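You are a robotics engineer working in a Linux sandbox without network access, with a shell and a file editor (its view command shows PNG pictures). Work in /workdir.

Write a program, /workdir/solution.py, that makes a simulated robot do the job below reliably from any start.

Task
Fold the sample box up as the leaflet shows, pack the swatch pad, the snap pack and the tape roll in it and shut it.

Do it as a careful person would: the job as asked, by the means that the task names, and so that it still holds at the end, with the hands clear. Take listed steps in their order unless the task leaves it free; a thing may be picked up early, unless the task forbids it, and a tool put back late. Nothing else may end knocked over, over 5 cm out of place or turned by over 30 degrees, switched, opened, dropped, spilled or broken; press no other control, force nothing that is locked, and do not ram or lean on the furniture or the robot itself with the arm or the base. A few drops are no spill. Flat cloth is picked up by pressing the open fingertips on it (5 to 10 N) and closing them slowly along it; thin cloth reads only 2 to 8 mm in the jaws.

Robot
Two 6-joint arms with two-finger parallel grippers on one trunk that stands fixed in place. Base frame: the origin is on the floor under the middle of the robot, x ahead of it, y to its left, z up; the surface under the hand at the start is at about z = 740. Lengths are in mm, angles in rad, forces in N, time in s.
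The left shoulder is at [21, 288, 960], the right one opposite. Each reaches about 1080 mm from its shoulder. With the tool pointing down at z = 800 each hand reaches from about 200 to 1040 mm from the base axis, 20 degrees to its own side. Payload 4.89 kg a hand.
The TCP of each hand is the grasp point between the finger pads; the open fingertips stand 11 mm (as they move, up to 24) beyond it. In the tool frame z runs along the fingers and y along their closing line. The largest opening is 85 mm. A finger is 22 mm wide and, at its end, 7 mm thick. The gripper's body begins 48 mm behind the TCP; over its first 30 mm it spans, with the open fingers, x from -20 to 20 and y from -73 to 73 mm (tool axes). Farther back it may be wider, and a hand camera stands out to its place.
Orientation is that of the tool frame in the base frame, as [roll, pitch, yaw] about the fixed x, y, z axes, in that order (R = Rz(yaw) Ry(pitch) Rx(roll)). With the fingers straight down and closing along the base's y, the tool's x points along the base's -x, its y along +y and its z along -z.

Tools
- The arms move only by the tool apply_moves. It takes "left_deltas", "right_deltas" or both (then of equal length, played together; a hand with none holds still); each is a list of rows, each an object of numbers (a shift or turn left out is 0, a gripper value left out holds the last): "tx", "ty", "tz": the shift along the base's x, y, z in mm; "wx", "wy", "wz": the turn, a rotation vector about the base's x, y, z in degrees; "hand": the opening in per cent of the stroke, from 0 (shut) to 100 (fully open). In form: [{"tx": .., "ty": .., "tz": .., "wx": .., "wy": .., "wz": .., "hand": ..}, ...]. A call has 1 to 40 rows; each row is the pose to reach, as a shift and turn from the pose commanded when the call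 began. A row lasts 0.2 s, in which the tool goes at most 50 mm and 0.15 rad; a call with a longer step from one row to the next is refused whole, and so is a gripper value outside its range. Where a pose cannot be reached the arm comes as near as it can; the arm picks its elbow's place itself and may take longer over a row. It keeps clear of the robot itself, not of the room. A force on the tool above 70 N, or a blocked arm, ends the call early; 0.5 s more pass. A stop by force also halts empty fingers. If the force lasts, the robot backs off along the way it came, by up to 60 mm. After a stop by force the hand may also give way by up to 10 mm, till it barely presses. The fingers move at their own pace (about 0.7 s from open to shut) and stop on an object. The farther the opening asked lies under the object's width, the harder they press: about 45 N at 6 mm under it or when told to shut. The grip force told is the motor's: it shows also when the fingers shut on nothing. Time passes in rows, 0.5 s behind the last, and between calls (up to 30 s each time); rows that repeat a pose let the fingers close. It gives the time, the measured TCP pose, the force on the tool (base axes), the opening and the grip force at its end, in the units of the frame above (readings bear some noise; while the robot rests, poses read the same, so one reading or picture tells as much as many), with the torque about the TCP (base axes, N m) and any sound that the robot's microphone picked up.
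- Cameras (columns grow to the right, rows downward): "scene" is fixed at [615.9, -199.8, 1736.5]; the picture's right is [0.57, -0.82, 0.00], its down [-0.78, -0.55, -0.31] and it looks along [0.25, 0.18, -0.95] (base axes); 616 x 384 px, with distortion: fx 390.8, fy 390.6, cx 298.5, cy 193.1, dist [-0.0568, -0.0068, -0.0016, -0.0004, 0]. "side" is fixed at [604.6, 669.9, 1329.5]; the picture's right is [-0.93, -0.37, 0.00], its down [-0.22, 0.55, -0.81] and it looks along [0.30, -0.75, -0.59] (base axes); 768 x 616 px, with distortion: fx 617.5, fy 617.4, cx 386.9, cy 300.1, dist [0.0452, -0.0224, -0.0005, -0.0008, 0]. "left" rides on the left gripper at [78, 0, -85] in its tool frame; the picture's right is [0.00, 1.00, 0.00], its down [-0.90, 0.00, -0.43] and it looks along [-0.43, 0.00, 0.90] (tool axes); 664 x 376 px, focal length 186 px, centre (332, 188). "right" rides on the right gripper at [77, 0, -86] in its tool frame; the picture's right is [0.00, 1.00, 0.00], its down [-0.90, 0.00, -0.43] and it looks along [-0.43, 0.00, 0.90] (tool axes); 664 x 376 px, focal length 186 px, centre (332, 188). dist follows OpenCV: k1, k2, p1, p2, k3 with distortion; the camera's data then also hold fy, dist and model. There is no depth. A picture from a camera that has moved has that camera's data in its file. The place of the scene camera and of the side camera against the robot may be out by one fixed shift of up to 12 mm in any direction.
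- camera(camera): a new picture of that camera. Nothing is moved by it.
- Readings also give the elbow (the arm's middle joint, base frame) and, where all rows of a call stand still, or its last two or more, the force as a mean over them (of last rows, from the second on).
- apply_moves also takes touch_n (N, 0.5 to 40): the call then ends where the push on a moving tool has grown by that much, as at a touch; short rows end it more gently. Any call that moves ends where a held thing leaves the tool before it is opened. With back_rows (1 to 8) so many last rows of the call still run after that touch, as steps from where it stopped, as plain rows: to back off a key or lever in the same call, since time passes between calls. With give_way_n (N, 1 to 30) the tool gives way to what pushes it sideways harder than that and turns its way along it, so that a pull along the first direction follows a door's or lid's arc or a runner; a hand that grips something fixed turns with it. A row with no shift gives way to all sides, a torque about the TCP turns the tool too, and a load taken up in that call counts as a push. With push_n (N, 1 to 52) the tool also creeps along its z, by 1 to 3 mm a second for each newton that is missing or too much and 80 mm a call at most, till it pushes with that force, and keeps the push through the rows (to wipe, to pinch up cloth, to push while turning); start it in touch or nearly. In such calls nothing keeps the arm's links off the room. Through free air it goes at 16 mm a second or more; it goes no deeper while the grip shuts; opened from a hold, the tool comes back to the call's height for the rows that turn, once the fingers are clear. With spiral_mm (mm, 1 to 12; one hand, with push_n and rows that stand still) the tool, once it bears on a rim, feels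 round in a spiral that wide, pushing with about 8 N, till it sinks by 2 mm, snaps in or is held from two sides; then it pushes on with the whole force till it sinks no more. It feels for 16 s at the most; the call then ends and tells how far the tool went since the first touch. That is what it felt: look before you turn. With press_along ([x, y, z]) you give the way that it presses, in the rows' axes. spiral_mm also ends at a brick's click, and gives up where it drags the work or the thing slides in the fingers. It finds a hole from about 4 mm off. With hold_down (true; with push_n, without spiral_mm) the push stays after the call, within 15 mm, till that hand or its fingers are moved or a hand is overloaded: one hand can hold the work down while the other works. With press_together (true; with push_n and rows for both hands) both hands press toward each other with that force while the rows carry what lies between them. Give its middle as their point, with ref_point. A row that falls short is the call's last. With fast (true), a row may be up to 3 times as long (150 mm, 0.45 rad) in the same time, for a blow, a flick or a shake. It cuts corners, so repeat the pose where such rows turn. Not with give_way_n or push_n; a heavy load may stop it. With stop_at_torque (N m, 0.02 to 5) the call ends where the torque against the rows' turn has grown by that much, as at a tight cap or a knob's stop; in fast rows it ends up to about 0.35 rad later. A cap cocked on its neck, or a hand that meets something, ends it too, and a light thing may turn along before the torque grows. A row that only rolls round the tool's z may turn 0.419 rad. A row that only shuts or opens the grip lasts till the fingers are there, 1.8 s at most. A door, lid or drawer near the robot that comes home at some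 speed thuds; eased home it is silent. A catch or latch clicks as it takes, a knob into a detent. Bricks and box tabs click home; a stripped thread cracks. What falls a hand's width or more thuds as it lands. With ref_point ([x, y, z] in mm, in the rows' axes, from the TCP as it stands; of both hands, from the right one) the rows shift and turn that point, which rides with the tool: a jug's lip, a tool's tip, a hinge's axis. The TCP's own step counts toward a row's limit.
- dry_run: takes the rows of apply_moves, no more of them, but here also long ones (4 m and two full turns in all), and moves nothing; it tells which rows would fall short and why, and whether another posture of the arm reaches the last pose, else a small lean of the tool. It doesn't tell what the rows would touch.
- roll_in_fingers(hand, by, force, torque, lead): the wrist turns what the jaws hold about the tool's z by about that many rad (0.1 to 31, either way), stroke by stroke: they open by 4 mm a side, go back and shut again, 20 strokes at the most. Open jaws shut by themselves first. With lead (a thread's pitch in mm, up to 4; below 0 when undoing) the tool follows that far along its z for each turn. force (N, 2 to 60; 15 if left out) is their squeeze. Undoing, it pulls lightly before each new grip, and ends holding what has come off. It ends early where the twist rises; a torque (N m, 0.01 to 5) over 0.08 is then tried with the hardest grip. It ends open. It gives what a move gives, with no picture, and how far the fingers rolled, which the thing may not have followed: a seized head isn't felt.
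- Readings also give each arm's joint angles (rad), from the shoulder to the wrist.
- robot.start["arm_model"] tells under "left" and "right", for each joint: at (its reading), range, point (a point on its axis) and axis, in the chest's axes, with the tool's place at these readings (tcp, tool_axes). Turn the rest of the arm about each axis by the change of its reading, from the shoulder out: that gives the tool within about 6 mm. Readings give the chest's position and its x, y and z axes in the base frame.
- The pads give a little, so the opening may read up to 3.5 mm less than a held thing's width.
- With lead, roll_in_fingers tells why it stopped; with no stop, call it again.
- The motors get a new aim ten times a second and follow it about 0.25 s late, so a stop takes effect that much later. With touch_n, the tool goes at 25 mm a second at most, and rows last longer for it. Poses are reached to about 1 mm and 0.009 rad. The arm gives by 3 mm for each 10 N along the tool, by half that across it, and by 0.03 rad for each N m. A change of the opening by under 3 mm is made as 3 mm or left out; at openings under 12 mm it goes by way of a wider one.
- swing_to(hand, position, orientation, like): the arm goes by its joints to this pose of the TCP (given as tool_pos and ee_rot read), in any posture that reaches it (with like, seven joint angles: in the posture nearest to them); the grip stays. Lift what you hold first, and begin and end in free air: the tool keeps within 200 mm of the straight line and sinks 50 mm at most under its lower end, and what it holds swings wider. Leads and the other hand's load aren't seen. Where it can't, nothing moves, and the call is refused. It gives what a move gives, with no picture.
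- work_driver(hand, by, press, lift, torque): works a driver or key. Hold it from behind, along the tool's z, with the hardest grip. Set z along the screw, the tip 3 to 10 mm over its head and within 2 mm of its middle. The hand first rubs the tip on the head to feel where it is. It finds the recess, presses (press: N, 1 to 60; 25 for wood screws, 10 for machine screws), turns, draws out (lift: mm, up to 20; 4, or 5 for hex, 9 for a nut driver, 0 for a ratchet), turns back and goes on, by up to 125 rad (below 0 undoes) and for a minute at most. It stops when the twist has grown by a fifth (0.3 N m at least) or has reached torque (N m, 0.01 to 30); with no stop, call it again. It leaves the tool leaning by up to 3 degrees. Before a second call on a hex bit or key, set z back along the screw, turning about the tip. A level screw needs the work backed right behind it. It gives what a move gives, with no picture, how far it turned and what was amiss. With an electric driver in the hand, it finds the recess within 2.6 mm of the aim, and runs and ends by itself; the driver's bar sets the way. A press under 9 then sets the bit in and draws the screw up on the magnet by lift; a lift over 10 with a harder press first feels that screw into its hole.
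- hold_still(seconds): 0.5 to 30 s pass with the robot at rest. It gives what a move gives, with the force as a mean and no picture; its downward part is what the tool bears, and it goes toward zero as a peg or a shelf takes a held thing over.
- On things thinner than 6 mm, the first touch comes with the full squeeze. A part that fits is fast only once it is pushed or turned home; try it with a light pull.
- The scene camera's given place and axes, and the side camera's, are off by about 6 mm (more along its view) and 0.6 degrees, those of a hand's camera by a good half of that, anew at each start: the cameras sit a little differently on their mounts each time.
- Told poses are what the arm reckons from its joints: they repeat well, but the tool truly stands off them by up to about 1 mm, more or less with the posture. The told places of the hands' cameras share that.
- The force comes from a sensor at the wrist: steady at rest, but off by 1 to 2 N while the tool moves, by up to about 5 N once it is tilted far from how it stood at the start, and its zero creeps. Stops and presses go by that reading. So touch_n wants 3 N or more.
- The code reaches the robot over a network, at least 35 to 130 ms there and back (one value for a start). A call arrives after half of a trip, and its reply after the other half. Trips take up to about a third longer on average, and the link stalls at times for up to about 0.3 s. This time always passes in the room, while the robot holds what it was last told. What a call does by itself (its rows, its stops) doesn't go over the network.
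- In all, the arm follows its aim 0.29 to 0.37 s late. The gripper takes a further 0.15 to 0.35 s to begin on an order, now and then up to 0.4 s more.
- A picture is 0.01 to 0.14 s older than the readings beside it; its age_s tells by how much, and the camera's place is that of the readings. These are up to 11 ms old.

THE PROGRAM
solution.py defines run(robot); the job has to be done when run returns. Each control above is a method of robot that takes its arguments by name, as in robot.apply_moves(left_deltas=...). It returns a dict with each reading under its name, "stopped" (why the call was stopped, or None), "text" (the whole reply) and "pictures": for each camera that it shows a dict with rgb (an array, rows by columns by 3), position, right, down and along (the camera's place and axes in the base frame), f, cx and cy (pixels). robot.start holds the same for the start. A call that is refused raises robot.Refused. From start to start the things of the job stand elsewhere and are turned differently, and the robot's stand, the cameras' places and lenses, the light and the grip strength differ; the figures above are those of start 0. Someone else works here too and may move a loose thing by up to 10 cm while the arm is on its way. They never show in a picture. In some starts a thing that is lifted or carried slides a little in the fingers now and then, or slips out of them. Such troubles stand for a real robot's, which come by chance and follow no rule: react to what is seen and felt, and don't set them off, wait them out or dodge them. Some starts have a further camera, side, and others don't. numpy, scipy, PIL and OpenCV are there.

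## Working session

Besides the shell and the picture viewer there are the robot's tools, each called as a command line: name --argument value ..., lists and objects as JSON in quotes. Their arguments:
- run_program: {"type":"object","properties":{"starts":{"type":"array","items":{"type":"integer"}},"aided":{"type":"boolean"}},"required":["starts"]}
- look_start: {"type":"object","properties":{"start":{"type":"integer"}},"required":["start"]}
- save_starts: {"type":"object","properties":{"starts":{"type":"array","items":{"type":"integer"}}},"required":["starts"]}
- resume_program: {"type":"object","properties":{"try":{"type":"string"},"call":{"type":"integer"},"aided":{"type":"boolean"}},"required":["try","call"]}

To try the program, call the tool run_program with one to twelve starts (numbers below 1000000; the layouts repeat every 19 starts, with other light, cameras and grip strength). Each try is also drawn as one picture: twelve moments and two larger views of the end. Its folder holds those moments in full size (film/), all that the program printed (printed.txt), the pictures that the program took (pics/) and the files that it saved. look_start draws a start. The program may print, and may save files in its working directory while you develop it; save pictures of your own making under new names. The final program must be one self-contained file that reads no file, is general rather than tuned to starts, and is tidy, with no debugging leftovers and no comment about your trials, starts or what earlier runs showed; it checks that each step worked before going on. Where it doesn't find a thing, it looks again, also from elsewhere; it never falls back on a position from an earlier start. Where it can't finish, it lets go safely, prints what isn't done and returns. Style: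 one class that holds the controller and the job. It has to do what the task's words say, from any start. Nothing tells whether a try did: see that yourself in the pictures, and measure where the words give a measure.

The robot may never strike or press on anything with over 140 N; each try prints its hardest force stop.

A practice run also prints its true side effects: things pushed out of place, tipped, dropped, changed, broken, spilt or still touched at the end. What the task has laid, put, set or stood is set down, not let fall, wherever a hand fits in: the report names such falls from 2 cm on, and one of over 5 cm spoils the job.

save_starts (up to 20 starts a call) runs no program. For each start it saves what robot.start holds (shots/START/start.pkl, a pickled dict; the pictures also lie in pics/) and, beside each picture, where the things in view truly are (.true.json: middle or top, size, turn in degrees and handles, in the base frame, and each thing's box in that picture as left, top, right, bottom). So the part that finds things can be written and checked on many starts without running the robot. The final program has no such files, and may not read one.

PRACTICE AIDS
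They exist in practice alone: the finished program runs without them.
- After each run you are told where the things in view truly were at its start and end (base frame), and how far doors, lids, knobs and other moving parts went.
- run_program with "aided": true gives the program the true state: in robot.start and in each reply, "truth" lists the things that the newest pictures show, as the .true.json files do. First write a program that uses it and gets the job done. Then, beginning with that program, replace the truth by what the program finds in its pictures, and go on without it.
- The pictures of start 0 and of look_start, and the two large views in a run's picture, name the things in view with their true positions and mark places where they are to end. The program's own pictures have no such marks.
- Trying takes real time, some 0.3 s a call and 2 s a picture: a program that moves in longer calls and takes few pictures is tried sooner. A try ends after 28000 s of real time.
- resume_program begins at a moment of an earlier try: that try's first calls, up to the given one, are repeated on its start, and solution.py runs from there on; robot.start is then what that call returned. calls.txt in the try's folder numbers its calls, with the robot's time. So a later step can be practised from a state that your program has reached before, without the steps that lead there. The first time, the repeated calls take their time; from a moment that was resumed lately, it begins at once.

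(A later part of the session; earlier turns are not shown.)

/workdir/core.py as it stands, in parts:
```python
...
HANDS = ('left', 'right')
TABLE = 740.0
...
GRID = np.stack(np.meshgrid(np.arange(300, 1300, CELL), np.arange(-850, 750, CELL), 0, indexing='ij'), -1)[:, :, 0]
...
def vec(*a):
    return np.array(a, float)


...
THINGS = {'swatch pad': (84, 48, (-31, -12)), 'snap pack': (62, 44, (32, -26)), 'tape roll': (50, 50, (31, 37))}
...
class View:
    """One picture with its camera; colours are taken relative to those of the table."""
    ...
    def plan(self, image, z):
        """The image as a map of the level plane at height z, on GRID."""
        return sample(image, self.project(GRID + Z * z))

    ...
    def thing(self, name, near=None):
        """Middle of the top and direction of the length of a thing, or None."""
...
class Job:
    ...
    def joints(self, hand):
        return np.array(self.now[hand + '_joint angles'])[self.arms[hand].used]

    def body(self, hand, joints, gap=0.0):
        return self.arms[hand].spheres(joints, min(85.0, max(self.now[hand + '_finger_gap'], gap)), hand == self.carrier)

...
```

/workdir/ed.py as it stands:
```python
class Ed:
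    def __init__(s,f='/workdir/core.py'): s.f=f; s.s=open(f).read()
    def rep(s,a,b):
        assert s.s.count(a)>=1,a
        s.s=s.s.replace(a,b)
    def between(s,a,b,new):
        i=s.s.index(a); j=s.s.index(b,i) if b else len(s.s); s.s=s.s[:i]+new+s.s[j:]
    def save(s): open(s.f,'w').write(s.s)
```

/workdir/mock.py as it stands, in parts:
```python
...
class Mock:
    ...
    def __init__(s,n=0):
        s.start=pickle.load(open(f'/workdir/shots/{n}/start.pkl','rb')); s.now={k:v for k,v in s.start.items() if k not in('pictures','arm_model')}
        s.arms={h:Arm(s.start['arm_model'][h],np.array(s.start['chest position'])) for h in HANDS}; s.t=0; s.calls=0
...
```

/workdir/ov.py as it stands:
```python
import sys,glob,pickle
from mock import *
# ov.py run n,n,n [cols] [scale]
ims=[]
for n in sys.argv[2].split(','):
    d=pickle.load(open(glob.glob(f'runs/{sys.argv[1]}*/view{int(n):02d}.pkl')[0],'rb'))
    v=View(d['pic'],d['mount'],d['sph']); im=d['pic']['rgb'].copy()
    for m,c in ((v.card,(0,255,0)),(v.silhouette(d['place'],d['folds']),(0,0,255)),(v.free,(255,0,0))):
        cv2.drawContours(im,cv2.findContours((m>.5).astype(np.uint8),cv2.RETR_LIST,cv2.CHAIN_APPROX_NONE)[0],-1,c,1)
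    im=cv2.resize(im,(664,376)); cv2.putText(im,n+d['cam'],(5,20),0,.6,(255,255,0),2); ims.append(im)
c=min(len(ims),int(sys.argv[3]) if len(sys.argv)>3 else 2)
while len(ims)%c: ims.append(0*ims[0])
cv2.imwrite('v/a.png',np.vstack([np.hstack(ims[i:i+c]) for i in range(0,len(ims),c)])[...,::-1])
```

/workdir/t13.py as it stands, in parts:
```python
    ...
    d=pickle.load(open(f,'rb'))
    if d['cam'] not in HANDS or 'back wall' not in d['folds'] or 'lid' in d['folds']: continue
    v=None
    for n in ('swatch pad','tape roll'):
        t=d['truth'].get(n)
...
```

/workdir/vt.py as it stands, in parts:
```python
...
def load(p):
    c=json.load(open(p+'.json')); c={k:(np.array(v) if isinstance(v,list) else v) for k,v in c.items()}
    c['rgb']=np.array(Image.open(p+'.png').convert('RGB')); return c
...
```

```bash
cd /workdir && python3 - <<'E'
from ed import Ed
e=Ed()
e.between("        colour = {'swatch pad': np.minimum","\n\nclass Job",'''        colour = {'swatch pad': np.minimum.reduce([bluish - 0.09, 0.15 - abs(greenish - 0.3 * bluish), -0.25 - self.green]),
                  'snap pack': -bluish - 2 * abs(greenish) - 0.11,
                  'tape roll': greenish - np.maximum(0.22, bluish)}[name]
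        colour = self.plan(np.where((self.free > 0) & (self.green > -2.2), colour, -0.1), TABLE + 19)
        mask = (colour > 0).astype(np.uint8)
        mask &= cv2.boxFilter(mask, -1, (3, 3), normalize=False) > 2
        if name == 'snap pack':
            mask = cv2.dilate(mask, np.ones((15, 15))) & (colour > -0.055)
        count, groups = cv2.connectedComponents(cv2.dilate(mask, np.ones((9, 9))))
        best = (1.0, None)
        for group in range(1, count):
            upper = cv2.convexHull(GRID[(groups == group) & (mask > 0)][:, :2].astype(np.float32))
            lower = upper + (upper - self.position[:2]) * 19 / (self.position[2] - TABLE - 19)
            area, without_sides = cv2.intersectConvexConvex(upper, lower.astype(np.float32)) if len(upper) > 2 else (0, None)
            for outline in [upper, without_sides] if area > 0 else [upper]:
                middle, size, angle = cv2.minAreaRect(outline)
                misfit = np.hypot(max(size) - length, min(size) - width) / 30
                misfit += 0 if near is None else np.linalg.norm(middle - near[:2]) / 1000
                if misfit < best[0] and 450 < middle[0] < 1150:
                    best = (misfit, (vec(*middle, TABLE + 19), angle + 90 * (size[1] > size[0])))
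        return best[1]
''')
e.rep("        length, width, _ = THINGS[name]\n        colour =","        length, width, _ = THINGS[name]\n        greenish, bluish = self.green - self.red, self.blue - self.green\n        colour =")
e.save()
E
cat > t11.py <<'E'
import sys,glob,pickle,json
from mock import *
E={}
def add(tag,kind,n,r,t):
    e=np.linalg.norm(r[0][:2]-t['centre'][:2]) if r else 99; a=abs((r[1]-t['yaw']+90)%180-90) if r and n!='tape roll' else 0
    E.setdefault((kind,n),[]).append((e,a))
    if (e>4 or a>4) if kind=='hand' else e>28: print(tag,kind,n[:2],round(e,1),round(a),end=' | ')
for f in sorted(glob.glob(f'runs/{sys.argv[1]}/view*.pkl')):
    d=pickle.load(open(f,'rb'))
    if d['cam'] in HANDS and 'back wall' not in d['folds'] and d['mount'].any() or d['cam'] not in HANDS and d['sph'][0,0]>500 or 'lid' in d['folds']: continue
    v=None
    for n in THINGS:
        t=d['truth'].get(n)
        if not t or d['cam'] in HANDS and (np.linalg.norm(d['sph'][0 if d['cam']=='left' else len(d['sph'])//2,:2]-t['centre'][:2])>110 or d['ang'].get('Lid',0)>30): continue
        v=v or View(d['pic'],d['mount'],d['sph'])
        add(f[5:-4].replace('_start',':').replace('/view',':'),'hand' if d['cam'] in HANDS else 'fixed',n,v.thing(n),t)
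if len(sys.argv)>2:
  for i in range(200):
    if not glob.glob(f'shots/{i}'): continue
    s=pickle.load(open(f'shots/{i}/start.pkl','rb'))
    class R: start=s
    j=Job(R)
    for c in ('scene','side'):
        if c not in s['pictures']: continue
        T=json.load(open(glob.glob(f'shots/{i}/pics/*{c}*.true.json')[0])); T={t['name']:t for t in (T if isinstance(T,list) else T.get('things',T))}
        v=View(s['pictures'][c],np.zeros(7),np.vstack([j.body(h,j.joints(h)) for h in HANDS]))
        for n in THINGS:
            if n in T: add(f's{i}',c,n,v.thing(n),T[n])
print()
for k,v in E.items(): v=np.array(v); print(k,len(v),np.median(v,0).round(1),v.max(0).round(1))
E
python3 t11.py '05[1-9]*' s
```

```text
052:0:10 hand ta 6.6 0 | 052:13:02 hand sn 4.7 1 | 052:13:56 hand sn 4.7 0 | 052:8:02 hand sw 6.7 1 | 052:8:12 hand ta 7.0 0 | 052:8:74 hand sn 4.6 0 | 054:0:47 hand sn 7.1 1 | 054:13:02 hand sn 4.6 1 | 054:13:44 hand sn 5.7 0 | 054:13:45 hand sn 7.3 0 | s2 side sw 99 0 | s5 side sw 99 0 | s5 side sn 548.6 27 | s6 side sw 208.7 39 | s7 side sw 28.8 1 | s10 scene sn 99 0 | s11 side sw 37.2 0 | s12 scene sn 99 0 | s12 side sn 99 0 | s13 scene sw 99 0 | s16 scene sw 99 0 | 
('hand', 'swatch pad') 20 [1.  0.6] [6.7 3. ]
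('hand', 'snap pack') 25 [1.4 0.3] [7.3 4. ]
('hand', 'tape roll') 21 [1.6 0. ] [7. 0.]
('fixed', 'swatch pad') 17 [11.2  0.8] [16.8  2. ]
('fixed', 'snap pack') 17 [11.6  0.8] [17.3  4. ]
('fixed', 'tape roll') 17 [11.  0.] [19.6  0. ]
('scene', 'swatch pad') 19 [13.5  0.3] [99.   2.4]
('scene', 'snap pack') 19 [13.6  1.1] [99.   5.3]
('scene', 'tape roll') 19 [12.5  0. ] [21.1  0. ]
('side', 'swatch pad') 19 [10.2  1.1] [208.7  39.3]
('side', 'snap pack') 19 [11.1  0.6] [548.6  34.9]
('side', 'tape roll') 19 [11.  0.] [25.3  0. ]
```

run_program --starts '[1,2,3,4,6,7]' --aided true

```text
start 1: the program ran to its end; ended at 1099 s after 451 calls; force stops 0; side effects: none; picture: runs/055_start1/film.png
truly, at the start (base frame, mm): sample box middle [782.0, -64.0, 741.0], turned 14.0 degrees; swatch pad middle [881.0, 343.0, 749.0], turned 95.0 degrees; sample box inside top [781.0, -62.0, 743.0], turned 14.0 degrees; snap pack middle [677.0, -364.0, 749.0], turned -51.0 degrees; tape roll middle [927.0, -413.0, 750.0], turned -93.0 degrees; sample box left lid wing middle [631.0, 117.0, 741.0], turned to 0.0 degrees (shut 90.0, open 0.0); sample box lid flap middle [706.0, 233.0, 741.0], turned to 0.0 degrees (shut 90.0, open 0.0); sample box lid middle [730.0, 139.0, 741.0], turned to 0.0 degrees (shut 90.0, open 0.0); sample box left back ear middle [647.0, 12.0, 741.0], turned to 0.0 degrees (shut 90.0, open 0.0); sample box back wall middle [755.0, 40.0, 741.0], turned to -0.0 degrees (shut 90.0, open 0.0); sample box right lid wing middle [828.0, 167.0, 741.0], turned to 0.0 degrees (shut 90.0, open 0.0); sample box left front ear middle [700.0, -196.0, 741.0], turned to -0.0 degrees (shut 90.0, open 0.0); sample box left side middle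 [673.0, -92.0, 741.0], turned to 0.0 degrees (shut 90.0, open 0.0); sample box right back ear middle [864.0, 67.0, 741.0], turned to 0.0 degrees (shut 90.0, open 0.0); sample box inner wall middle [822.0, -224.0, 741.0], turned to -0.0 degrees (shut 90.0, open 0.0); sample box wall top middle [815.0, -196.0, 741.0], turned to -0.0 degrees (shut 90.0, open 0.0)
truly, at the end (base frame, mm): sample box middle [674.0, -79.0, 741.0], turned 2.0 degrees; swatch pad middle [642.0, -93.0, 752.0], turned 93.0 degrees; sample box inside top [674.0, -78.0, 743.0], turned 2.0 degrees; snap pack middle [707.0, -103.0, 752.0], turned -87.0 degrees; tape roll middle [702.0, -39.0, 753.0], turned -16.0 degrees; sample box wall top middle [677.0, -158.0, 793.0], turned to 90.2 degrees (shut 90.0, open 0.0); sample box front wall middle [677.0, -161.0, 767.0], turned to 89.4 degrees (shut 90.0, open 0.0); sample box right front ear middle [734.0, -155.0, 767.0], turned to 89.6 degrees (shut 90.0, open 0.0); sample box inner wall middle [677.0, -154.0, 767.0], turned to 89.0 degrees (shut 90.0, open 0.0); sample box lid flap middle [677.0, -150.0, 771.0], turned to 87.0 degrees (shut 90.0, open 0.0); sample box left front ear middle [619.0, -160.0, 767.0], turned to 89.6 degrees (shut 90.0, open 0.0); sample box lid middle [673.0, -72.0, 792.0], turned to 92.7 degrees (shut 90.0, open 0.0); sample box right lid wing middle [755.0, -72.0, 773.0], turned to 91.1 degrees (shut 90.0, open 0.0); sample box right side middle [760.0, -76.0, 767.0], turned to 89.3 degrees (shut 90.0, open 0.0); sample box left lid wing middle [591.0, -79.0, 773.0], turned to 89.5 degrees (shut 90.0, open 0.0); sample box left side middle [587.0, -83.0, 767.0], turned to 89.3 degrees (shut 90.0, open 0.0)
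truly, parts that move: sample box left lid wing turns from 90 (shut) to 0 (open) degrees: 0 at the start, 0 to 153 on the way, 89.5 at the end; sample box lid flap turns from 90 (shut) to 0 (open) degrees: 0 at the start, 0 to 106.2 on the way, 87 at the end; sample box lid turns from 90 (shut) to 0 (open) degrees: 0 at the start, -0.7 to 92.7 on the way, 92.7 at the end; sample box left back ear turns from 90 (shut) to 0 (open) degrees: 0 at the start, -7.7 to 159.4 on the way, 89.4 at the end; sample box back wall turns from 90 (shut) to 0 (open) degrees: -0 at the start, -0.7 to 90.7 on the way, 87.5 at the end; sample box right lid wing turns from 90 (shut) to 0 (open) degrees: 0 at the start, 0 to 153.9 on the way, 91.1 at the end; sample box left front ear turns from 90 (shut) to 0 (open) degrees: -0 at the start, -7.7 to 142.7 on the way, 89.6 at the end; sample box left side turns from 90 (shut) to 0 (open) degrees: 0 at the start, 0 to 138.3 on the way, 89.3 at the end
The box is folded, packed and shut.

start 2: the program ran to its end; ended at 1009 s after 418 calls; force stops 0; side effects: none; picture: runs/055_start2/film.png
truly, at the start (base frame, mm): sample box middle [736.0, -119.0, 741.0], turned 5.0 degrees; swatch pad middle [898.0, 325.0, 749.0], turned -35.0 degrees; sample box inside top [736.0, -117.0, 743.0], turned 5.0 degrees; snap pack middle [958.0, -214.0, 749.0], turned 11.0 degrees; tape roll middle [991.0, -292.0, 750.0], turned 12.0 degrees; sample box left lid wing middle [618.0, 85.0, 741.0], turned to 0.0 degrees (shut 90.0, open 0.0); sample box lid flap middle [712.0, 187.0, 741.0], turned to 0.0 degrees (shut 90.0, open 0.0); sample box left front ear middle [633.0, -235.0, 741.0], turned to -0.0 degrees (shut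 90.0, open 0.0); sample box lid middle [719.0, 90.0, 741.0], turned to 0.0 degrees (shut 90.0, open 0.0); sample box left back ear middle [616.0, -21.0, 741.0], turned to 0.0 degrees (shut 90.0, open 0.0); sample box inner wall middle [749.0, -283.0, 741.0], turned to -0.0 degrees (shut 90.0, open 0.0); sample box wall top middle [747.0, -254.0, 741.0], turned to -0.0 degrees (shut 90.0, open 0.0); sample box front wall middle [744.0, -226.0, 741.0], turned to -0.0 degrees (shut 90.0, open 0.0); sample box back wall middle [727.0, -12.0, 741.0], turned to -0.0 degrees (shut 90.0, open 0.0); sample box left side middle [624.0, -128.0, 741.0], turned to 0.0 degrees (shut 90.0, open 0.0); sample box right lid wing middle [821.0, 101.0, 741.0], turned to 0.0 degrees (shut 90.0, open 0.0)
truly, at the end (base frame, mm): sample box middle [684.0, -76.0, 741.0], turned 5.0 degrees; swatch pad middle [654.0, -91.0, 752.0], turned -85.0 degrees; sample box inside top [684.0, -75.0, 743.0], turned 5.0 degrees; snap pack middle [958.0, -214.0, 749.0], turned 11.0 degrees; tape roll middle [991.0, -292.0, 750.0], turned 12.0 degrees; sample box right front ear middle [748.0, -150.0, 767.0], turned to 89.6 degrees (shut 90.0, open 0.0); sample box right side middle [771.0, -69.0, 767.0], turned to 89.3 degrees (shut 90.0, open 0.0); sample box front wall middle [691.0, -158.0, 767.0], turned to 89.4 degrees (shut 90.0, open 0.0); sample box inner wall middle [691.0, -151.0, 767.0], turned to 89.0 degrees (shut 90.0, open 0.0); sample box wall top middle [691.0, -155.0, 793.0], turned to 90.2 degrees (shut 90.0, open 0.0); sample box right back ear middle [736.0, 4.0, 767.0], turned to 95.1 degrees (shut 90.0, open 0.0); leaflet middle [1100.0, 74.0, 873.0], turned -86.0 degrees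; sample box left front ear middle [633.0, -159.0, 767.0], turned to 89.6 degrees (shut 90.0, open 0.0); sample box lid flap middle [664.0, 171.0, 881.0], turned to 53.9 degrees (shut 90.0, open 0.0); docket carton middle [1226.0, -453.0, 780.0], turned -79.0 degrees; sample box back wall middle [676.0, 26.0, 757.0], turned to 36.1 degrees (shut 90.0, open 0.0)
truly, parts that move: sample box left lid wing turns from 90 (shut) to 0 (open) degrees: 0 at the start, 0 to 151.2 on the way, 89.7 at the end; sample box lid flap turns from 90 (shut) to 0 (open) degrees: 0 at the start, 0 to 107.1 on the way, 53.9 at the end; sample box left front ear turns from 90 (shut) to 0 (open) degrees: -0 at the start, -7.8 to 145.5 on the way, 89.6 at the end; sample box lid turns from 90 (shut) to 0 (open) degrees: 0 at the start, -0.8 to 3.4 on the way, -0.8 at the end; sample box left back ear turns from 90 (shut) to 0 (open) degrees: 0 at the start, -7.7 to 159.1 on the way, 94.7 at the end; sample box inner wall turns from 90 (shut) to 0 (open) degrees: -0 at the start, -0.9 to 108.1 on the way, 89 at the end; sample box wall top turns from 90 (shut) to 0 (open) degrees: -0 at the start, -0 to 109.8 on the way, 90.2 at the end; sample box front wall turns from 90 (shut) to 0 (open) degrees: -0 at the start, -0 to 90.8 on the way, 89.4 at the end
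Could not fold the flap: a panel slipped off the fingers.
Could not pack the snap pack: there is no free way for the right arm.
The right hand cannot be lifted: a pose is out of reach of the right arm.
Could not pack the snap pack: a pose is out of reach of the right arm.
The right hand cannot be lifted: a pose is out of reach of the right arm.
Could not pack the snap pack: a pose is out of reach of the right arm.
The right hand cannot be lifted: a pose is out of reach of the right arm.
Could not pack the snap pack: a pose is out of reach of the right arm.
The right hand cannot be lifted: a pose is out of reach of the right arm.
Could not pack the snap pack: a pose is out of reach of the right arm.
The right hand cannot be lifted: a pose is out of reach of the right arm.
Not done: pack the snap pack, pack the tape roll, shut the lid.

start 3: the program ran to its end; ended at 1119 s after 452 calls; force stops 0; side effects: none; picture: runs/055_start3/film.png
truly, at the start (base frame, mm): sample box middle [764.0, -177.0, 741.0], turned -20.0 degrees; swatch pad middle [808.0, 290.0, 749.0], turned -75.0 degrees; sample box inside top [765.0, -176.0, 743.0], turned -20.0 degrees; snap pack middle [819.0, -486.0, 749.0], turned 138.0 degrees; tape roll middle [1030.0, -275.0, 750.0], turned 110.0 degrees; sample box inner wall middle [708.0, -332.0, 741.0], turned to -0.0 degrees (shut 90.0, open 0.0); sample box left front ear middle [622.0, -240.0, 741.0], turned to -0.0 degrees (shut 90.0, open 0.0); sample box wall top middle [718.0, -305.0, 741.0], turned to -0.0 degrees (shut 90.0, open 0.0); sample box front wall middle [728.0, -278.0, 741.0], turned to -0.0 degrees (shut 90.0, open 0.0); sample box left side middle [659.0, -139.0, 741.0], turned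 to 0.0 degrees (shut 90.0, open 0.0); sample box left lid wing middle [741.0, 57.0, 741.0], turned to 0.0 degrees (shut 90.0, open 0.0); sample box right front ear middle [833.0, -317.0, 741.0], turned to -0.0 degrees (shut 90.0, open 0.0); sample box left back ear middle [695.0, -39.0, 741.0], turned to 0.0 degrees (shut 90.0, open 0.0); sample box right side middle [870.0, -216.0, 741.0], turned to 0.0 degrees (shut 90.0, open 0.0); sample box lid middle [836.0, 19.0, 741.0], turned to 0.0 degrees (shut 90.0, open 0.0); sample box lid flap middle [869.0, 111.0, 741.0], turned to 0.0 degrees (shut 90.0, open 0.0)
truly, at the end (base frame, mm): sample box middle [717.0, -78.0, 741.0], turned -2.0 degrees; swatch pad middle [680.0, -88.0, 752.0], turned -89.0 degrees; sample box inside top [717.0, -76.0, 743.0], turned -2.0 degrees; snap pack middle [748.0, -104.0, 752.0], turned 88.0 degrees; tape roll middle [749.0, -40.0, 753.0], turned 21.0 degrees; sample box wall top middle [714.0, -156.0, 793.0], turned to 89.9 degrees (shut 90.0, open 0.0); sample box front wall middle [714.0, -159.0, 767.0], turned to 89.4 degrees (shut 90.0, open 0.0); sample box right front ear middle [771.0, -158.0, 767.0], turned to 89.6 degrees (shut 90.0, open 0.0); sample box inner wall middle [714.0, -152.0, 767.0], turned to 89.3 degrees (shut 90.0, open 0.0); sample box lid flap middle [714.0, -148.0, 771.0], turned to 87.1 degrees (shut 90.0, open 0.0); sample box left front ear middle [656.0, -154.0, 767.0], turned to 89.6 degrees (shut 90.0, open 0.0); sample box lid middle [717.0, -70.0, 792.0], turned to 92.6 degrees (shut 90.0, open 0.0); sample box right lid wing middle [799.0, -77.0, 773.0], turned to 89.9 degrees (shut 90.0, open 0.0); sample box right side middle [804.0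, -81.0, 767.0], turned to 89.3 degrees (shut 90.0, open 0.0); sample box left lid wing middle [635.0, -71.0, 773.0], turned to 88.8 degrees (shut 90.0, open 0.0); sample box left side middle [630.0, -74.0, 767.0], turned to 89.3 degrees (shut 90.0, open 0.0)
truly, parts that move: sample box inner wall turns from 90 (shut) to 0 (open) degrees: -0 at the start, -0 to 108.6 on the way, 89.3 at the end; sample box left front ear turns from 90 (shut) to 0 (open) degrees: -0 at the start, -5.9 to 143.7 on the way, 89.6 at the end; sample box wall top turns from 90 (shut) to 0 (open) degrees: -0 at the start, -0 to 107.7 on the way, 89.9 at the end; sample box front wall turns from 90 (shut) to 0 (open) degrees: -0 at the start, -0 to 90.9 on the way, 89.4 at the end; sample box left side turns from 90 (shut) to 0 (open) degrees: 0 at the start, 0 to 137.4 on the way, 89.3 at the end; sample box left lid wing turns from 90 (shut) to 0 (open) degrees: 0 at the start, 0 to 149.9 on the way, 88.8 at the end; sample box right front ear turns from 90 (shut) to 0 (open) degrees: -0 at the start, -7.6 to 141.1 on the way, 89.6 at the end; sample box left back ear turns from 90 (shut) to 0 (open) degrees: 0 at the start, -5.9 to 161.2 on the way, 89.4 at the end
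The box is folded, packed and shut.

start 4: the program ran to its end; ended at 1271 s after 530 calls; force stops 0; side effects: none; picture: runs/055_start4/film.png
truly, at the start (base frame, mm): sample box middle [761.0, -212.0, 741.0], turned 1.0 degrees; swatch pad middle [812.0, 264.0, 749.0], turned -47.0 degrees; sample box inside top [761.0, -210.0, 743.0], turned 1.0 degrees; snap pack middle [665.0, -531.0, 749.0], turned 14.0 degrees; tape roll middle [929.0, -457.0, 750.0], turned 35.0 degrees; sample box left lid wing middle [657.0, 0.0, 741.0], turned to 0.0 degrees (shut 90.0, open 0.0); sample box left front ear middle [651.0, -320.0, 741.0], turned to -0.0 degrees (shut 90.0, open 0.0); sample box left side middle [649.0, -213.0, 741.0], turned to 0.0 degrees (shut 90.0, open 0.0); sample box lid flap middle [757.0, 95.0, 741.0], turned to 0.0 degrees (shut 90.0, open 0.0); sample box left back ear middle [648.0, -106.0, 741.0], turned to 0.0 degrees (shut 90.0, open 0.0); sample box lid middle [759.0, -2.0, 741.0], turned to 0.0 degrees (shut 90.0, open 0.0); sample box wall top middle [763.0, -348.0, 741.0], turned to -0.0 degrees (shut 90.0, open 0.0); sample box inner wall middle [763.0, -376.0, 741.0], turned to -0.0 degrees (shut 90.0, open 0.0); sample box front wall middle [763.0, -319.0, 741.0], turned to -0.0 degrees (shut 90.0, open 0.0); sample box back wall middle [760.0, -104.0, 741.0], turned to -0.0 degrees (shut 90.0, open 0.0); sample box right lid wing middle [860.0, 2.0, 741.0], turned to 0.0 degrees (shut 90.0, open 0.0)
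truly, at the end (base frame, mm): sample box middle [629.0, -78.0, 741.0], turned 0.0 degrees; swatch pad middle [596.0, -91.0, 752.0], turned -91.0 degrees; snap pack middle [661.0, -105.0, 752.0], turned 90.0 degrees; tape roll middle [660.0, -41.0, 753.0], turned -40.0 degrees; sample box wall top middle [629.0, -157.0, 793.0], turned to 90.1 degrees (shut 90.0, open 0.0); sample box front wall middle [629.0, -160.0, 767.0], turned to 89.4 degrees (shut 90.0, open 0.0); sample box right front ear middle [687.0, -157.0, 767.0], turned to 89.6 degrees (shut 90.0, open 0.0); sample box inner wall middle [629.0, -153.0, 767.0], turned to 89.1 degrees (shut 90.0, open 0.0); sample box lid flap middle [629.0, -149.0, 771.0], turned to 86.9 degrees (shut 90.0, open 0.0); sample box left front ear middle [572.0, -157.0, 767.0], turned to 89.6 degrees (shut 90.0, open 0.0); sample box lid middle [629.0, -71.0, 792.0], turned to 92.8 degrees (shut 90.0, open 0.0); sample box right lid wing middle [711.0, -75.0, 772.0], turned to 90.6 degrees (shut 90.0, open 0.0); sample box right side middle [716.0, -79.0, 767.0], turned to 89.3 degrees (shut 90.0, open 0.0); sample box left lid wing middle [547.0, -74.0, 772.0], turned to 89.7 degrees (shut 90.0, open 0.0); sample box left side middle [542.0, -78.0, 767.0], turned to 89.3 degrees (shut 90.0, open 0.0); sample box right back ear middle [688.0, 0.0, 767.0], turned to 89.4 degrees (shut 90.0, open 0.0)
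truly, parts that move: sample box left lid wing turns from 90 (shut) to 0 (open) degrees: 0 at the start, 0 to 151.9 on the way, 89.7 at the end; sample box left front ear turns from 90 (shut) to 0 (open) degrees: -0 at the start, -7.4 to 143.9 on the way, 89.6 at the end; sample box left side turns from 90 (shut) to 0 (open) degrees: 0 at the start, 0 to 138.2 on the way, 89.3 at the end; sample box lid flap turns from 90 (shut) to 0 (open) degrees: 0 at the start, 0 to 105 on the way, 86.9 at the end; sample box left back ear turns from 90 (shut) to 0 (open) degrees: 0 at the start, -7.4 to 159.5 on the way, 89.4 at the end; sample box lid turns from 90 (shut) to 0 (open) degrees: 0 at the start, -0.9 to 92.8 on the way, 92.8 at the end; sample box wall top turns from 90 (shut) to 0 (open) degrees: -0 at the start, -0 to 108.6 on the way, 90.1 at the end; sample box inner wall turns from 90 (shut) to 0 (open) degrees: -0 at the start, -0 to 107.8 on the way, 89.1 at the end
Could not fold up the far side: a fold has not taken.
Could not fold the far wing: a panel slipped off the fingers.
The box is folded, packed and shut.

start 6: the program ran to its end; ended at 1260 s after 531 calls; force stops 0; side effects: none; picture: runs/055_start6/film.png
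truly, at the start (base frame, mm): sample box middle [768.0, 1.0, 741.0], turned 15.0 degrees; swatch pad middle [723.0, 400.0, 749.0], turned -155.0 degrees; sample box inside top [768.0, 3.0, 743.0], turned 15.0 degrees; snap pack middle [628.0, -248.0, 749.0], turned -104.0 degrees; tape roll middle [970.0, -359.0, 750.0], turned -141.0 degrees; sample box left lid wing middle [616.0, 181.0, 741.0], turned to 0.0 degrees (shut 90.0, open 0.0); sample box left back ear middle [633.0, 76.0, 741.0], turned to 0.0 degrees (shut 90.0, open 0.0); sample box lid middle [715.0, 204.0, 741.0], turned to 0.0 degrees (shut 90.0, open 0.0); sample box lid flap middle [690.0, 298.0, 741.0], turned to 0.0 degrees (shut 90.0, open 0.0); sample box back wall middle [741.0, 105.0, 741.0], turned to -0.0 degrees (shut 90.0, open 0.0); sample box left front ear middle [688.0, -131.0, 741.0], turned to -0.0 degrees (shut 90.0, open 0.0); sample box left side middle [660.0, -27.0, 741.0], turned to 0.0 degrees (shut 90.0, open 0.0); sample box right lid wing middle [812.0, 233.0, 741.0], turned to 0.0 degrees (shut 90.0, open 0.0); sample box inner wall middle [811.0, -158.0, 741.0], turned to -0.0 degrees (shut 90.0, open 0.0); sample box wall top middle [803.0, -130.0, 741.0], turned to -0.0 degrees (shut 90.0, open 0.0); sample box front wall middle [796.0, -102.0, 741.0], turned to -0.0 degrees (shut 90.0, open 0.0)
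truly, at the end (base frame, mm): sample box middle [646.0, -75.0, 741.0], turned 5.0 degrees; swatch pad middle [611.0, -90.0, 752.0], turned -81.0 degrees; sample box inside top [646.0, -73.0, 743.0], turned 5.0 degrees; snap pack middle [680.0, -97.0, 752.0], turned -85.0 degrees; tape roll middle [673.0, -36.0, 753.0], turned -61.0 degrees; sample box wall top middle [653.0, -153.0, 793.0], turned to 90.1 degrees (shut 90.0, open 0.0); sample box front wall middle [653.0, -157.0, 767.0], turned to 89.4 degrees (shut 90.0, open 0.0); sample box right front ear middle [710.0, -148.0, 767.0], turned to 89.6 degrees (shut 90.0, open 0.0); sample box inner wall middle [653.0, -150.0, 767.0], turned to 89.1 degrees (shut 90.0, open 0.0); sample box lid flap middle [652.0, -145.0, 771.0], turned to 87.2 degrees (shut 90.0, open 0.0); sample box left front ear middle [596.0, -158.0, 767.0], turned to 89.6 degrees (shut 90.0, open 0.0); sample box lid middle [646.0, -68.0, 792.0], turned to 92.5 degrees (shut 90.0, open 0.0); sample box right lid wing middle [727.0, -64.0, 773.0], turned to 90.6 degrees (shut 90.0, open 0.0); sample box right side middle [733.0, -68.0, 767.0], turned to 89.3 degrees (shut 90.0, open 0.0); sample box left lid wing middle [564.0, -78.0, 773.0], turned to 89.9 degrees (shut 90.0, open 0.0); sample box left side middle [560.0, -82.0, 767.0], turned to 89.3 degrees (shut 90.0, open 0.0)
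truly, parts that move: sample box left lid wing turns from 90 (shut) to 0 (open) degrees: 0 at the start, 0 to 153.6 on the way, 89.9 at the end; sample box left back ear turns from 90 (shut) to 0 (open) degrees: 0 at the start, -5.7 to 161.8 on the way, 89.4 at the end; sample box lid turns from 90 (shut) to 0 (open) degrees: 0 at the start, -0.9 to 92.5 on the way, 92.5 at the end; sample box lid flap turns from 90 (shut) to 0 (open) degrees: 0 at the start, 0 to 105.9 on the way, 87.2 at the end; sample box back wall turns from 90 (shut) to 0 (open) degrees: -0 at the start, -0.1 to 90.7 on the way, 87.5 at the end; sample box left front ear turns from 90 (shut) to 0 (open) degrees: -0 at the start, -5.7 to 144.1 on the way, 89.6 at the end; sample box left side turns from 90 (shut) to 0 (open) degrees: 0 at the start, 0 to 137.3 on the way, 89.3 at the end; sample box right lid wing turns from 90 (shut) to 0 (open) degrees: 0 at the start, 0 to 152.8 on the way, 90.6 at the end
Could not fold the far wing: a panel slipped off the fingers.
The box is folded, packed and shut.

start 7: the program ran to its end; ended at 1302 s after 512 calls; force stops 0; side effects: none; picture: runs/055_start7/film.png
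truly, at the start (base frame, mm): sample box middle [724.0, -302.0, 741.0], turned -10.0 degrees; swatch pad middle [989.0, 81.0, 749.0], turned 164.0 degrees; sample box inside top [724.0, -300.0, 743.0], turned -10.0 degrees; snap pack middle [579.0, -532.0, 749.0], turned 160.0 degrees; tape roll middle [749.0, -585.0, 750.0], turned -145.0 degrees; sample box left lid wing middle [659.0, -75.0, 741.0], turned to 0.0 degrees (shut 90.0, open 0.0); sample box left front ear middle [596.0, -389.0, 741.0], turned to -0.0 degrees (shut 90.0, open 0.0); sample box left back ear middle [631.0, -178.0, 741.0], turned to 0.0 degrees (shut 90.0, open 0.0); sample box lid flap middle [775.0, 1.0, 741.0], turned to 0.0 degrees (shut 90.0, open 0.0); sample box lid middle [759.0, -95.0, 741.0], turned to 0.0 degrees (shut 90.0, open 0.0); sample box left side middle [613.0, -283.0, 741.0], turned to 0.0 degrees (shut 90.0, open 0.0); sample box inner wall middle [696.0, -464.0, 741.0], turned to -0.0 degrees (shut 90.0, open 0.0); sample box wall top middle [701.0, -436.0, 741.0], turned to -0.0 degrees (shut 90.0, open 0.0); sample box back wall middle [742.0, -196.0, 741.0], turned to -0.0 degrees (shut 90.0, open 0.0); sample box front wall middle [706.0, -408.0, 741.0], turned to -0.0 degrees (shut 90.0, open 0.0); sample box right lid wing middle [860.0, -109.0, 741.0], turned to 0.0 degrees (shut 90.0, open 0.0)
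truly, at the end (base frame, mm): sample box middle [641.0, -82.0, 741.0], turned 10.0 degrees; swatch pad middle [603.0, -93.0, 752.0], turned 85.0 degrees; sample box inside top [640.0, -80.0, 743.0], turned 10.0 degrees; snap pack middle [668.0, -112.0, 752.0], turned 85.0 degrees; tape roll middle [671.0, -47.0, 753.0], turned -60.0 degrees; sample box wall top middle [654.0, -159.0, 793.0], turned to 90.4 degrees (shut 90.0, open 0.0); sample box lid flap middle [653.0, -150.0, 784.0], turned to 90.3 degrees (shut 90.0, open 0.0); sample box front wall middle [655.0, -162.0, 767.0], turned to 89.4 degrees (shut 90.0, open 0.0); sample box right front ear middle [711.0, -149.0, 767.0], turned to 89.6 degrees (shut 90.0, open 0.0); sample box inner wall middle [654.0, -155.0, 767.0], turned to 88.9 degrees (shut 90.0, open 0.0); sample box left front ear middle [598.0, -169.0, 767.0], turned to 89.6 degrees (shut 90.0, open 0.0); sample box lid middle [639.0, -74.0, 799.0], turned to 88.2 degrees (shut 90.0, open 0.0); sample box right lid wing middle [721.0, -64.0, 779.0], turned to 89.2 degrees (shut 90.0, open 0.0); sample box right side middle [726.0, -66.0, 767.0], turned to 89.2 degrees (shut 90.0, open 0.0); sample box left lid wing middle [559.0, -93.0, 779.0], turned to 89.4 degrees (shut 90.0, open 0.0); sample box left side middle [555.0, -97.0, 767.0], turned to 89.3 degrees (shut 90.0, open 0.0)
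truly, parts that move: sample box left lid wing turns from 90 (shut) to 0 (open) degrees: 0 at the start, 0 to 151.4 on the way, 89.4 at the end; sample box left front ear turns from 90 (shut) to 0 (open) degrees: -0 at the start, -7.1 to 144.3 on the way, 89.6 at the end; sample box left back ear turns from 90 (shut) to 0 (open) degrees: 0 at the start, -7 to 159.6 on the way, 89.4 at the end; sample box lid flap turns from 90 (shut) to 0 (open) degrees: 0 at the start, 0 to 112.7 on the way, 90.3 at the end; sample box lid turns from 90 (shut) to 0 (open) degrees: 0 at the start, -0.9 to 88.5 on the way, 88.2 at the end; sample box left side turns from 90 (shut) to 0 (open) degrees: 0 at the start, 0 to 138 on the way, 89.3 at the end; sample box inner wall turns from 90 (shut) to 0 (open) degrees: -0 at the start, -0 to 108.2 on the way, 88.9 at the end; sample box wall top turns from 90 (shut) to 0 (open) degrees: -0 at the start, -0 to 110.2 on the way, 90.4 at the end
The box is folded, packed and shut.
```

```bash
cd /workdir && ./L 6
```

```text
=== 055_start1
dd#0@0  #1@70 Ls82~84 (peels 2) #2@97 Rs82~83 #3@132 Lfe85,Rfe84~86~86 #4@167 WT56~60 197 fit v24 err [-0.3  0.5 -0.2] share 0.67 of 168 [84 83 86 86 59 34]
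#5@184 FW35~34 #6@197 ~90 #7@221 Rbe93,Lbe95~96~96 (peels 2) #8@248 Rw92~93 #9@282 Lw91~93 (peels 2) #10@309 Flap56~58 #11@344 BW36~37 #12@366  #13@385  #14@401     lid 0 100 [30421. 30411. 30298. 30113. 29855.]
#15@417 Flap87,Lid93,BW88,Rbe89,Lbe89~89 end 451 1099.2
ANG Lfe=90 IW=89 Flap=87 WT=90 FW=89 Lw=90 Ls=89 Lid=93 Rw=91 BW=88 Rbe=89 Lbe=89 Rs=89 Rfe=90
=== 055_start2
dd#0@0  #1@70 Ls82~84 (peels 2) #2@96 Rs82~83 #3@131 Lfe86,Rfe85~86~86 #4@166 WT57~61 #5@183 FW34~34 #6@196 ~90 #7@220 Lbe95,Rbe95~96~96 #8@247 Rw91~92 #9@273 Lw90~92 !! step 10 from 300 at 322 Halt('a panel slipped off the fingers') [('fold_flap', 864), ('sweep', 752)]
ANG Lfe=90 IW=89 WT=90 FW=89 Ls=89 Rfe=90 Flap=6 Lw=90 Lbe=95 Rw=91 Rbe=95 Rs=89
#10@334 Flap56~58 #11@360 BW36~36 #12@382  !! step 13 from 401 at 407 Halt('there is no free way for the right arm') [('pack', 961), ('set_down', 97), ('set_down', 945), ('travel_to_any', 447), ('travel', 438)]
ANG Lfe=90 IW=89 WT=90 FW=89 Ls=89 Rfe=90 Flap=54 Lw=90 Lbe=95 Rw=91 BW=36 Rbe=95 Rs=89
end 418 1008.5
ANG Lfe=90 IW=89 WT=90 FW=89 Ls=89 Rfe=90 Flap=54 Lw=90 Lbe=95 Rw=91 BW=36 Rbe=95 Rs=89
=== 055_start3
(park swatch pad 10 [806. 292.]->[916. 366.]) dd#0@0  #1@87 Ls82~84 #2@113 Rs82~83 #3@140 Lfe85,Rfe84~86~86 #4@175 IW3,WT56~62 #5@192 FW35~34 #6@205 ~90 #7@229 Lbe96,Rbe94~96~96 #8@256 Rw90~91 #9@282 Lw89~91 #10@309 Flap56~58 #11@336 BW36~36 #12@358  #13@376  (slide tape roll 400) #14@392     lid 0 100 [33103. 33093. 33030. 32782. 32516.]
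#15@417 Lbe89,BW88,Flap87,Lid93,Rbe89~89 end 452 1118.8
ANG IW=89 Lfe=90 WT=90 FW=89 Ls=89 Rfe=90 Rs=89 Lbe=89 BW=88 Flap=87 Lw=89 Lid=93 Rw=90 Rbe=89
=== 055_start4
dd#0@0  #1@70 Ls82~84    ('side', 1) -587.0 781.0
!! step 2 from 96 at 123 Halt('a fold has not taken') [('fold_side', 762), ('locate', 544)]
ANG Ls=82 Rs=2
#2@135 Rs82~83 #3@161 Lfe85,Rfe86~86~86 #4@196 WT57,IW4~63 #5@213 FW35~34 #6@226 ~90 #7@250 Lbe95,Rbe96~96~96 (peels 4) !! step 8 from 277 at 322 Halt('a panel slipped off the fingers') [('fold_wing', 854), ('sweep', 752)]
ANG Lfe=90 Ls=89 WT=90 IW=89 FW=89 Lbe=95 Rbe=96 Rs=89 Rfe=90
#8@334 Rw91~92 #9@360 Lw91~93 (peels 2) #10@387 Flap55~57 #11@422 BW36~37 #12@444  #13@463  #14@479     lid 0 100 [35062. 35046. 35006. 34767. 34391.]
#15@495 Lbe89,Flap87,Lid93,BW88,Rbe89~89 end 530 1271.0
ANG Lfe=90 Ls=89 WT=90 IW=89 FW=89 Lbe=89 Flap=87 Lid=93 Rw=91 Lw=90 BW=88 Rbe=89 Rs=89 Rfe=90
=== 055_start6
(park snap pack 10 [ 625. -247.]->[ 668. -418.]) dd#0@0  #1@87 Ls82~84 (peels 4) #2@113 Rs82~83 #3@164 Lfe85,Rfe84~86~86 (peels 2) #4@199 IW3,WT56~62 #5@224 FW35~34 #6@237 ~90 #7@261 Lbe96,Rbe94~96~96 !! step 8 from 288 at 309 Halt('a panel slipped off the fingers') [('fold_wing', 854), ('sweep', 752)]
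ANG Lfe=90 Ls=89 IW=89 WT=90 FW=89 Lbe=96 Rfe=90 Rs=89 Rbe=94
(peels 4) #8@321 Rw91~91 #9@371 Lw92~94 #10@398 Flap56~58 #11@425 Flap53,BW36~36 #12@447  #13@465  #14@481     lid 0 100 [29636. 29627. 29583. 29319. 29067.]
#15@497 Flap87,Lid92,Lbe89,BW88,Rbe89~89 end 531 1259.4
ANG Lfe=90 Flap=87 Lw=90 Ls=89 IW=89 WT=90 FW=89 Lid=92 Lbe=89 Rfe=90 Rs=89 BW=88 Rw=91 Rbe=89
=== 055_start7
dd#0@0  #1@70 Ls82~84 (peels 7) #2@96 Rs82~83 #3@171 Lfe86,Rfe85~86~86 #4@206 IW3,WT58~64 #5@223 FW35~35 #6@236 ~90 #7@260 Lbe95,Rbe94~96~96 (peels 2) #8@287 Rw90~91 #9@321 Lw90~92 #10@348 Flap55~57 #11@375 BW36~37 (slide swatch pad 407) #12@397  #13@426  #14@442  462 fit v44 err [-4.2 -3.  -8. ] share 0.12 of 150 [90 90 90 89 90 90 90 96 96 91 92 57 37]
   lid 0 100 [32658. 32648. 32666. 32427. 32133.]
#15@458 Lbe89,BW87,Flap90,Lid88,Rbe89~93 end 512 1301.9
ANG Lfe=90 Ls=89 IW=89 WT=90 FW=89 Lbe=89 BW=87 Flap=90 Lid=88 Rw=89 Lw=89 Rbe=89 Rs=89 Rfe=90
```

```bash
cd /workdir; cat FL; sed -n 442,512p runs/055_start7/full.txt | cut -c1-170
```

```text
#!/bin/bash
# FL from to [run]
r=$(ls -dt /workdir/runs/*${3}* | head -1); sed 's/ [lr]\[[^]]*\]F\[[^]]*\]//' $r/full.txt | sed -n "$1,$2p" | cut -c1-170
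442 cameright box(2,2,15.5)
443 R[207 -490 107]F[0 0 -1]g85 box(2,2,15.1)
444 hold box(2,2,15.1)
445 cameright box(2,2,15.1)
446 R[157 -493 48]F[0 0 -1]g72 box(2,2,15.4)
447 R[157 -493 10]F[0 0 -2]g72 box(2,2,15.4)
448 R[157 -493 5]F[0 0 -1]g52/31N box(2,2,15.4)
449 R[156 -493 71]F[0 -1 -1]g52/31N box(2,2,15.4)
450 R[30 37 71]F[-1 -1 -2]g52/31N box(2,2,15.5)
451 R[30 37 68]F[0 0 -1]g52/31N box(2,2,15.5)
452 R[31 37 9]F[-1 0 0]g52/31N box(2,2,15.5) STOP touch
453 R[31 37 9]F[-1 0 0]g52/31N box(3,2,15.4) STOP touch
454 R[30 36 11]F[-1 0 0]g62 box(4,2,15.5)
455 R[31 37 81]F[0 -1 -2]g62 box(4,2,15.5)
456 R[67 64 107]F[0 0 -1]g85 box(4,2,15.5)
457 hold box(4,2,15.5)
458 cameright box(4,2,15.5)
459 R[25 -199 143]F[0 0 -1]g85 box(4,2,15.5)
460 L[25 400 134]F[0 1 0]g58 box(4,2,15.4)
461 hold box(4,2,15.4)
462 cameright box(4,2,15.4)
463 R[0 -72 78]F[0 0 -1]
464 R[0 -72 67]F[-1 1 -1]
465 R[0 -72 58]F[0 0 0] STOP touch
466 R[1 -73 57]F[-6 -2 27]
467 L[0 329 91]F[-2 1 -4] r[1 -73 57]F[-4 0 28]
468 L[-1 329 85]F[-1 1 -3] r[1 -73 57]F[-4 0 28]
469 L[0 84 119]F[-1 2 -2] r[1 -73 57]F[-4 0 27] Lid=5 BW=88
470 L[0 70 64]F[-1 2 0]g74 r[1 -73 57]F[-3 0 27] BW=91 Lid=28
471 L[-1 65 60]F[0 4 -2]g72 r[1 -73 57]F[-3 0 27] Lid=40
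472 L[-1 61 57]F[-1 4 -2]g69 r[1 -73 57]F[-3 -1 27] Lid=52
473 R[0 -72 70]F[-1 0 -1]
474 R[0 -122 77]F[0 0 -1]
475 L[0 58 51]F[-1 2 0]g66 box(-1,-4,-0.2) Lid=65
476 R[0 -98 97]F[0 -1 0] box(-1,-4,-0.2) Flap=59
477 l[0 58 51]F[0 4 -3]g66 R[0 -74 72]F[0 -3 0] Flap=105 BW=86 Lid=74 Lbe=93
478 l[0 58 51]F[0 4 -2]g66 R[0 -76 60]F[-1 -2 0] Flap=103 Lid=79 Lbe=91 Rbe=90
479 L[0 56 48]F[0 3 1]g56 box(0,-5,-0.2) Flap=113 Lid=81 STOP stopped in row 3 (left hand): the held thing left the tool; the commanded pose is now the measured one
480 L[0 58 48]F[-1 3 0]g63 Flap=102
481 L[1 57 48]F[1 4 5]g61 Flap=104
482 R[-1 -100 62]F[0 0 -1] Flap=92 Lid=83 STOP stopped in row 4 (left hand): the held thing left the tool; the commanded pose is now the measured one
483 R[0 -46 112]F[0 0 -2]
484 R[-1 -50 68]F[0 1 2] box(1,-2,-0.2) Flap=90 Lid=88 STOP touch
485 R[0 -45 121]F[0 0 -2] box(0,-2,-0.4)
486 L[0 59 53]F[-1 0 -2]g65 box(1,-2,-0.4)
487 R[1 -98 96]F[-1 0 -1] box(1,-2,-0.2)
488 R[1 -74 71]F[0 0 -1] box(1,-2,-0.2)
489 R[1 -74 64]F[-4 2 13] box(1,-2,-0.2)
490 L[0 57 50]F[-1 0 -1]g62 r[1 -74 64]F[-3 2 12] box(1,-2,-0.2)
491 L[0 58 48]F[-1 0 -1]g62 r[1 -74 64]F[-3 2 12] box(1,-2,-0.2)
492 R[1 -45 111]F[0 0 -1] box(1,-2,-0.2) Lid=85
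493 R[1 -50 68]F[-1 1 2] box(1,-2,-0.2) Lid=88 STOP touch
494 R[-1 -45 121]F[0 0 -1] box(1,-2,-0.2)
495 L[1 59 54]F[-1 0 -2]g65 box(1,-2,-0.2)
496 R[0 -99 96]F[0 0 -1] box(1,-2,-0.2)
497 R[0 -73 71]F[0 0 -1] box(1,-2,-0.2)
498 R[-1 -73 64]F[-3 0 13] box(1,-2,-0.2)
499 L[0 58 51]F[-1 0 -2]g62 r[-1 -73 64]F[-3 0 14] box(1,-2,-0.2)
500 L[0 58 48]F[-1 0 -1]g62 r[-1 -73 64]F[-3 1 13] box(1,-2,-0.2)
501 R[0 -45 111]F[0 0 -1] box(1,-2,-0.3) Lid=86
502 R[0 -50 68]F[0 1 3] box(1,-2,-0.2) Lid=88 STOP touch
503 R[0 -46 121]F[0 0 -1] box(1,-2,-0.2)
504 L[1 118 107]F[-1 -1 -2]g62 box(1,-2,-0.2)
505 R[25 -200 129]F[0 0 -1] box(1,-2,-0.2)
506 L[0 118 225]F[0 0 -2]g62 box(1,-2,-0.2)
507 L[25 401 223]F[0 -1 0]g62 box(1,-2,-0.2)
508 L[26 401 138]F[0 0 0]g62 box(1,-2,-0.2)
509 hold box(1,-2,-0.2)
510 cameright box(1,-2,-0.2)
511 hold
512 camescene
```

```bash
cd /workdir && sed -n 395,441p runs/055_start7/full.txt | cut -c1-170 | grep -v hold; python3 ov.py 055_start7 37,38,39,41
```

```text
395 R[25 -200 131]F[0 0 -1] box(-0,-3,0.4)
397 cameright box(-0,-3,0.4)
398 R[-205 -339 176]F[0 0 -1]
399 L[323 203 107]F[1 0 -2]g85
401 cameleft
402 L[322 203 163]F[1 0 -1]g85
403 L[343 193 155]F[2 0 -2]
404 L[343 194 36]F[1 -1 -2]
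405 L[343 194 21]F[2 -1 0] box(0,-0,1.3) STOP touch
406 L[343 193 21]F[1 -1 0] box(0,-0,1.5) STOP touch
407 L[275 212 72]F[1 -1 -3] box(4,3,15.8) BW=34
408 L[275 211 79]F[1 -2 -2] box(4,3,15.8)
409 L[252 218 106]F[1 -1 -1]g85 box(4,3,15.8)
411 cameleft box(4,3,15.8)
412 L[270 212 48]F[1 0 0]g70 box(4,3,15.8)
413 L[270 213 9]F[0 0 0]g70 box(4,3,15.8)
414 L[270 213 5]F[0 0 0]g48/25N box(4,3,15.8)
415 L[270 213 70]F[0 -1 -1]g48/25N box(4,3,15.8)
416 L[-31 -11 70]F[0 0 0]g48/25N box(4,3,16.1)
417 L[-31 -11 68]F[1 0 0]g48/25N box(4,3,16.1)
418 L[-31 -12 8]F[1 0 2]g48/25N box(4,2,16.1) STOP touch
419 L[-31 -12 8]F[0 0 2]g48/25N box(4,2,16.1) STOP touch
420 L[-31 -12 10]F[1 0 1]g58 box(2,2,15.5)
421 L[-31 -12 80]F[-1 0 -1]g58 box(2,2,15.5)
422 L[-31 -12 155]F[-1 0 0]g58 box(2,2,15.5)
423 L[-277 458 180]F[0 0 1]g58 box(2,1,15.4)
424 R[5 15 107]F[0 0 -1]g85 box(2,2,15.5)
426 cameright box(2,2,15.5)
427 R[34 -451 107]F[0 0 -2]g85 box(2,2,15.0)
429 cameright box(2,2,15.0)
430 R[-15 -454 47]F[0 0 -1]g66 box(2,1,15.4)
431 R[-15 -454 10]F[0 0 -1]g66 box(2,1,15.4)
432 R[-15 -454 5]F[0 0 -1]g43/18N box(2,1,15.4)
433 R[-16 -454 70]F[0 0 -2]g43/18N box(2,1,15.4)
434 R[33 -27 70]F[0 -1 -1]g43/18N box(2,2,15.5)
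435 R[32 -27 68]F[0 -1 -1]g43/19N box(2,2,15.5)
436 R[33 -27 13]F[-1 0 0]g43/18N box(2,2,15.5) STOP touch
437 R[33 -27 13]F[-1 0 0]g43/19N box(2,2,15.5) STOP touch
438 R[33 -27 15]F[0 -1 -1]g53 box(2,2,15.5)
439 R[32 -27 85]F[0 0 -1]g53 box(2,2,15.5)
440 R[70 -3 107]F[0 0 -2]g85 box(2,2,15.5)
```

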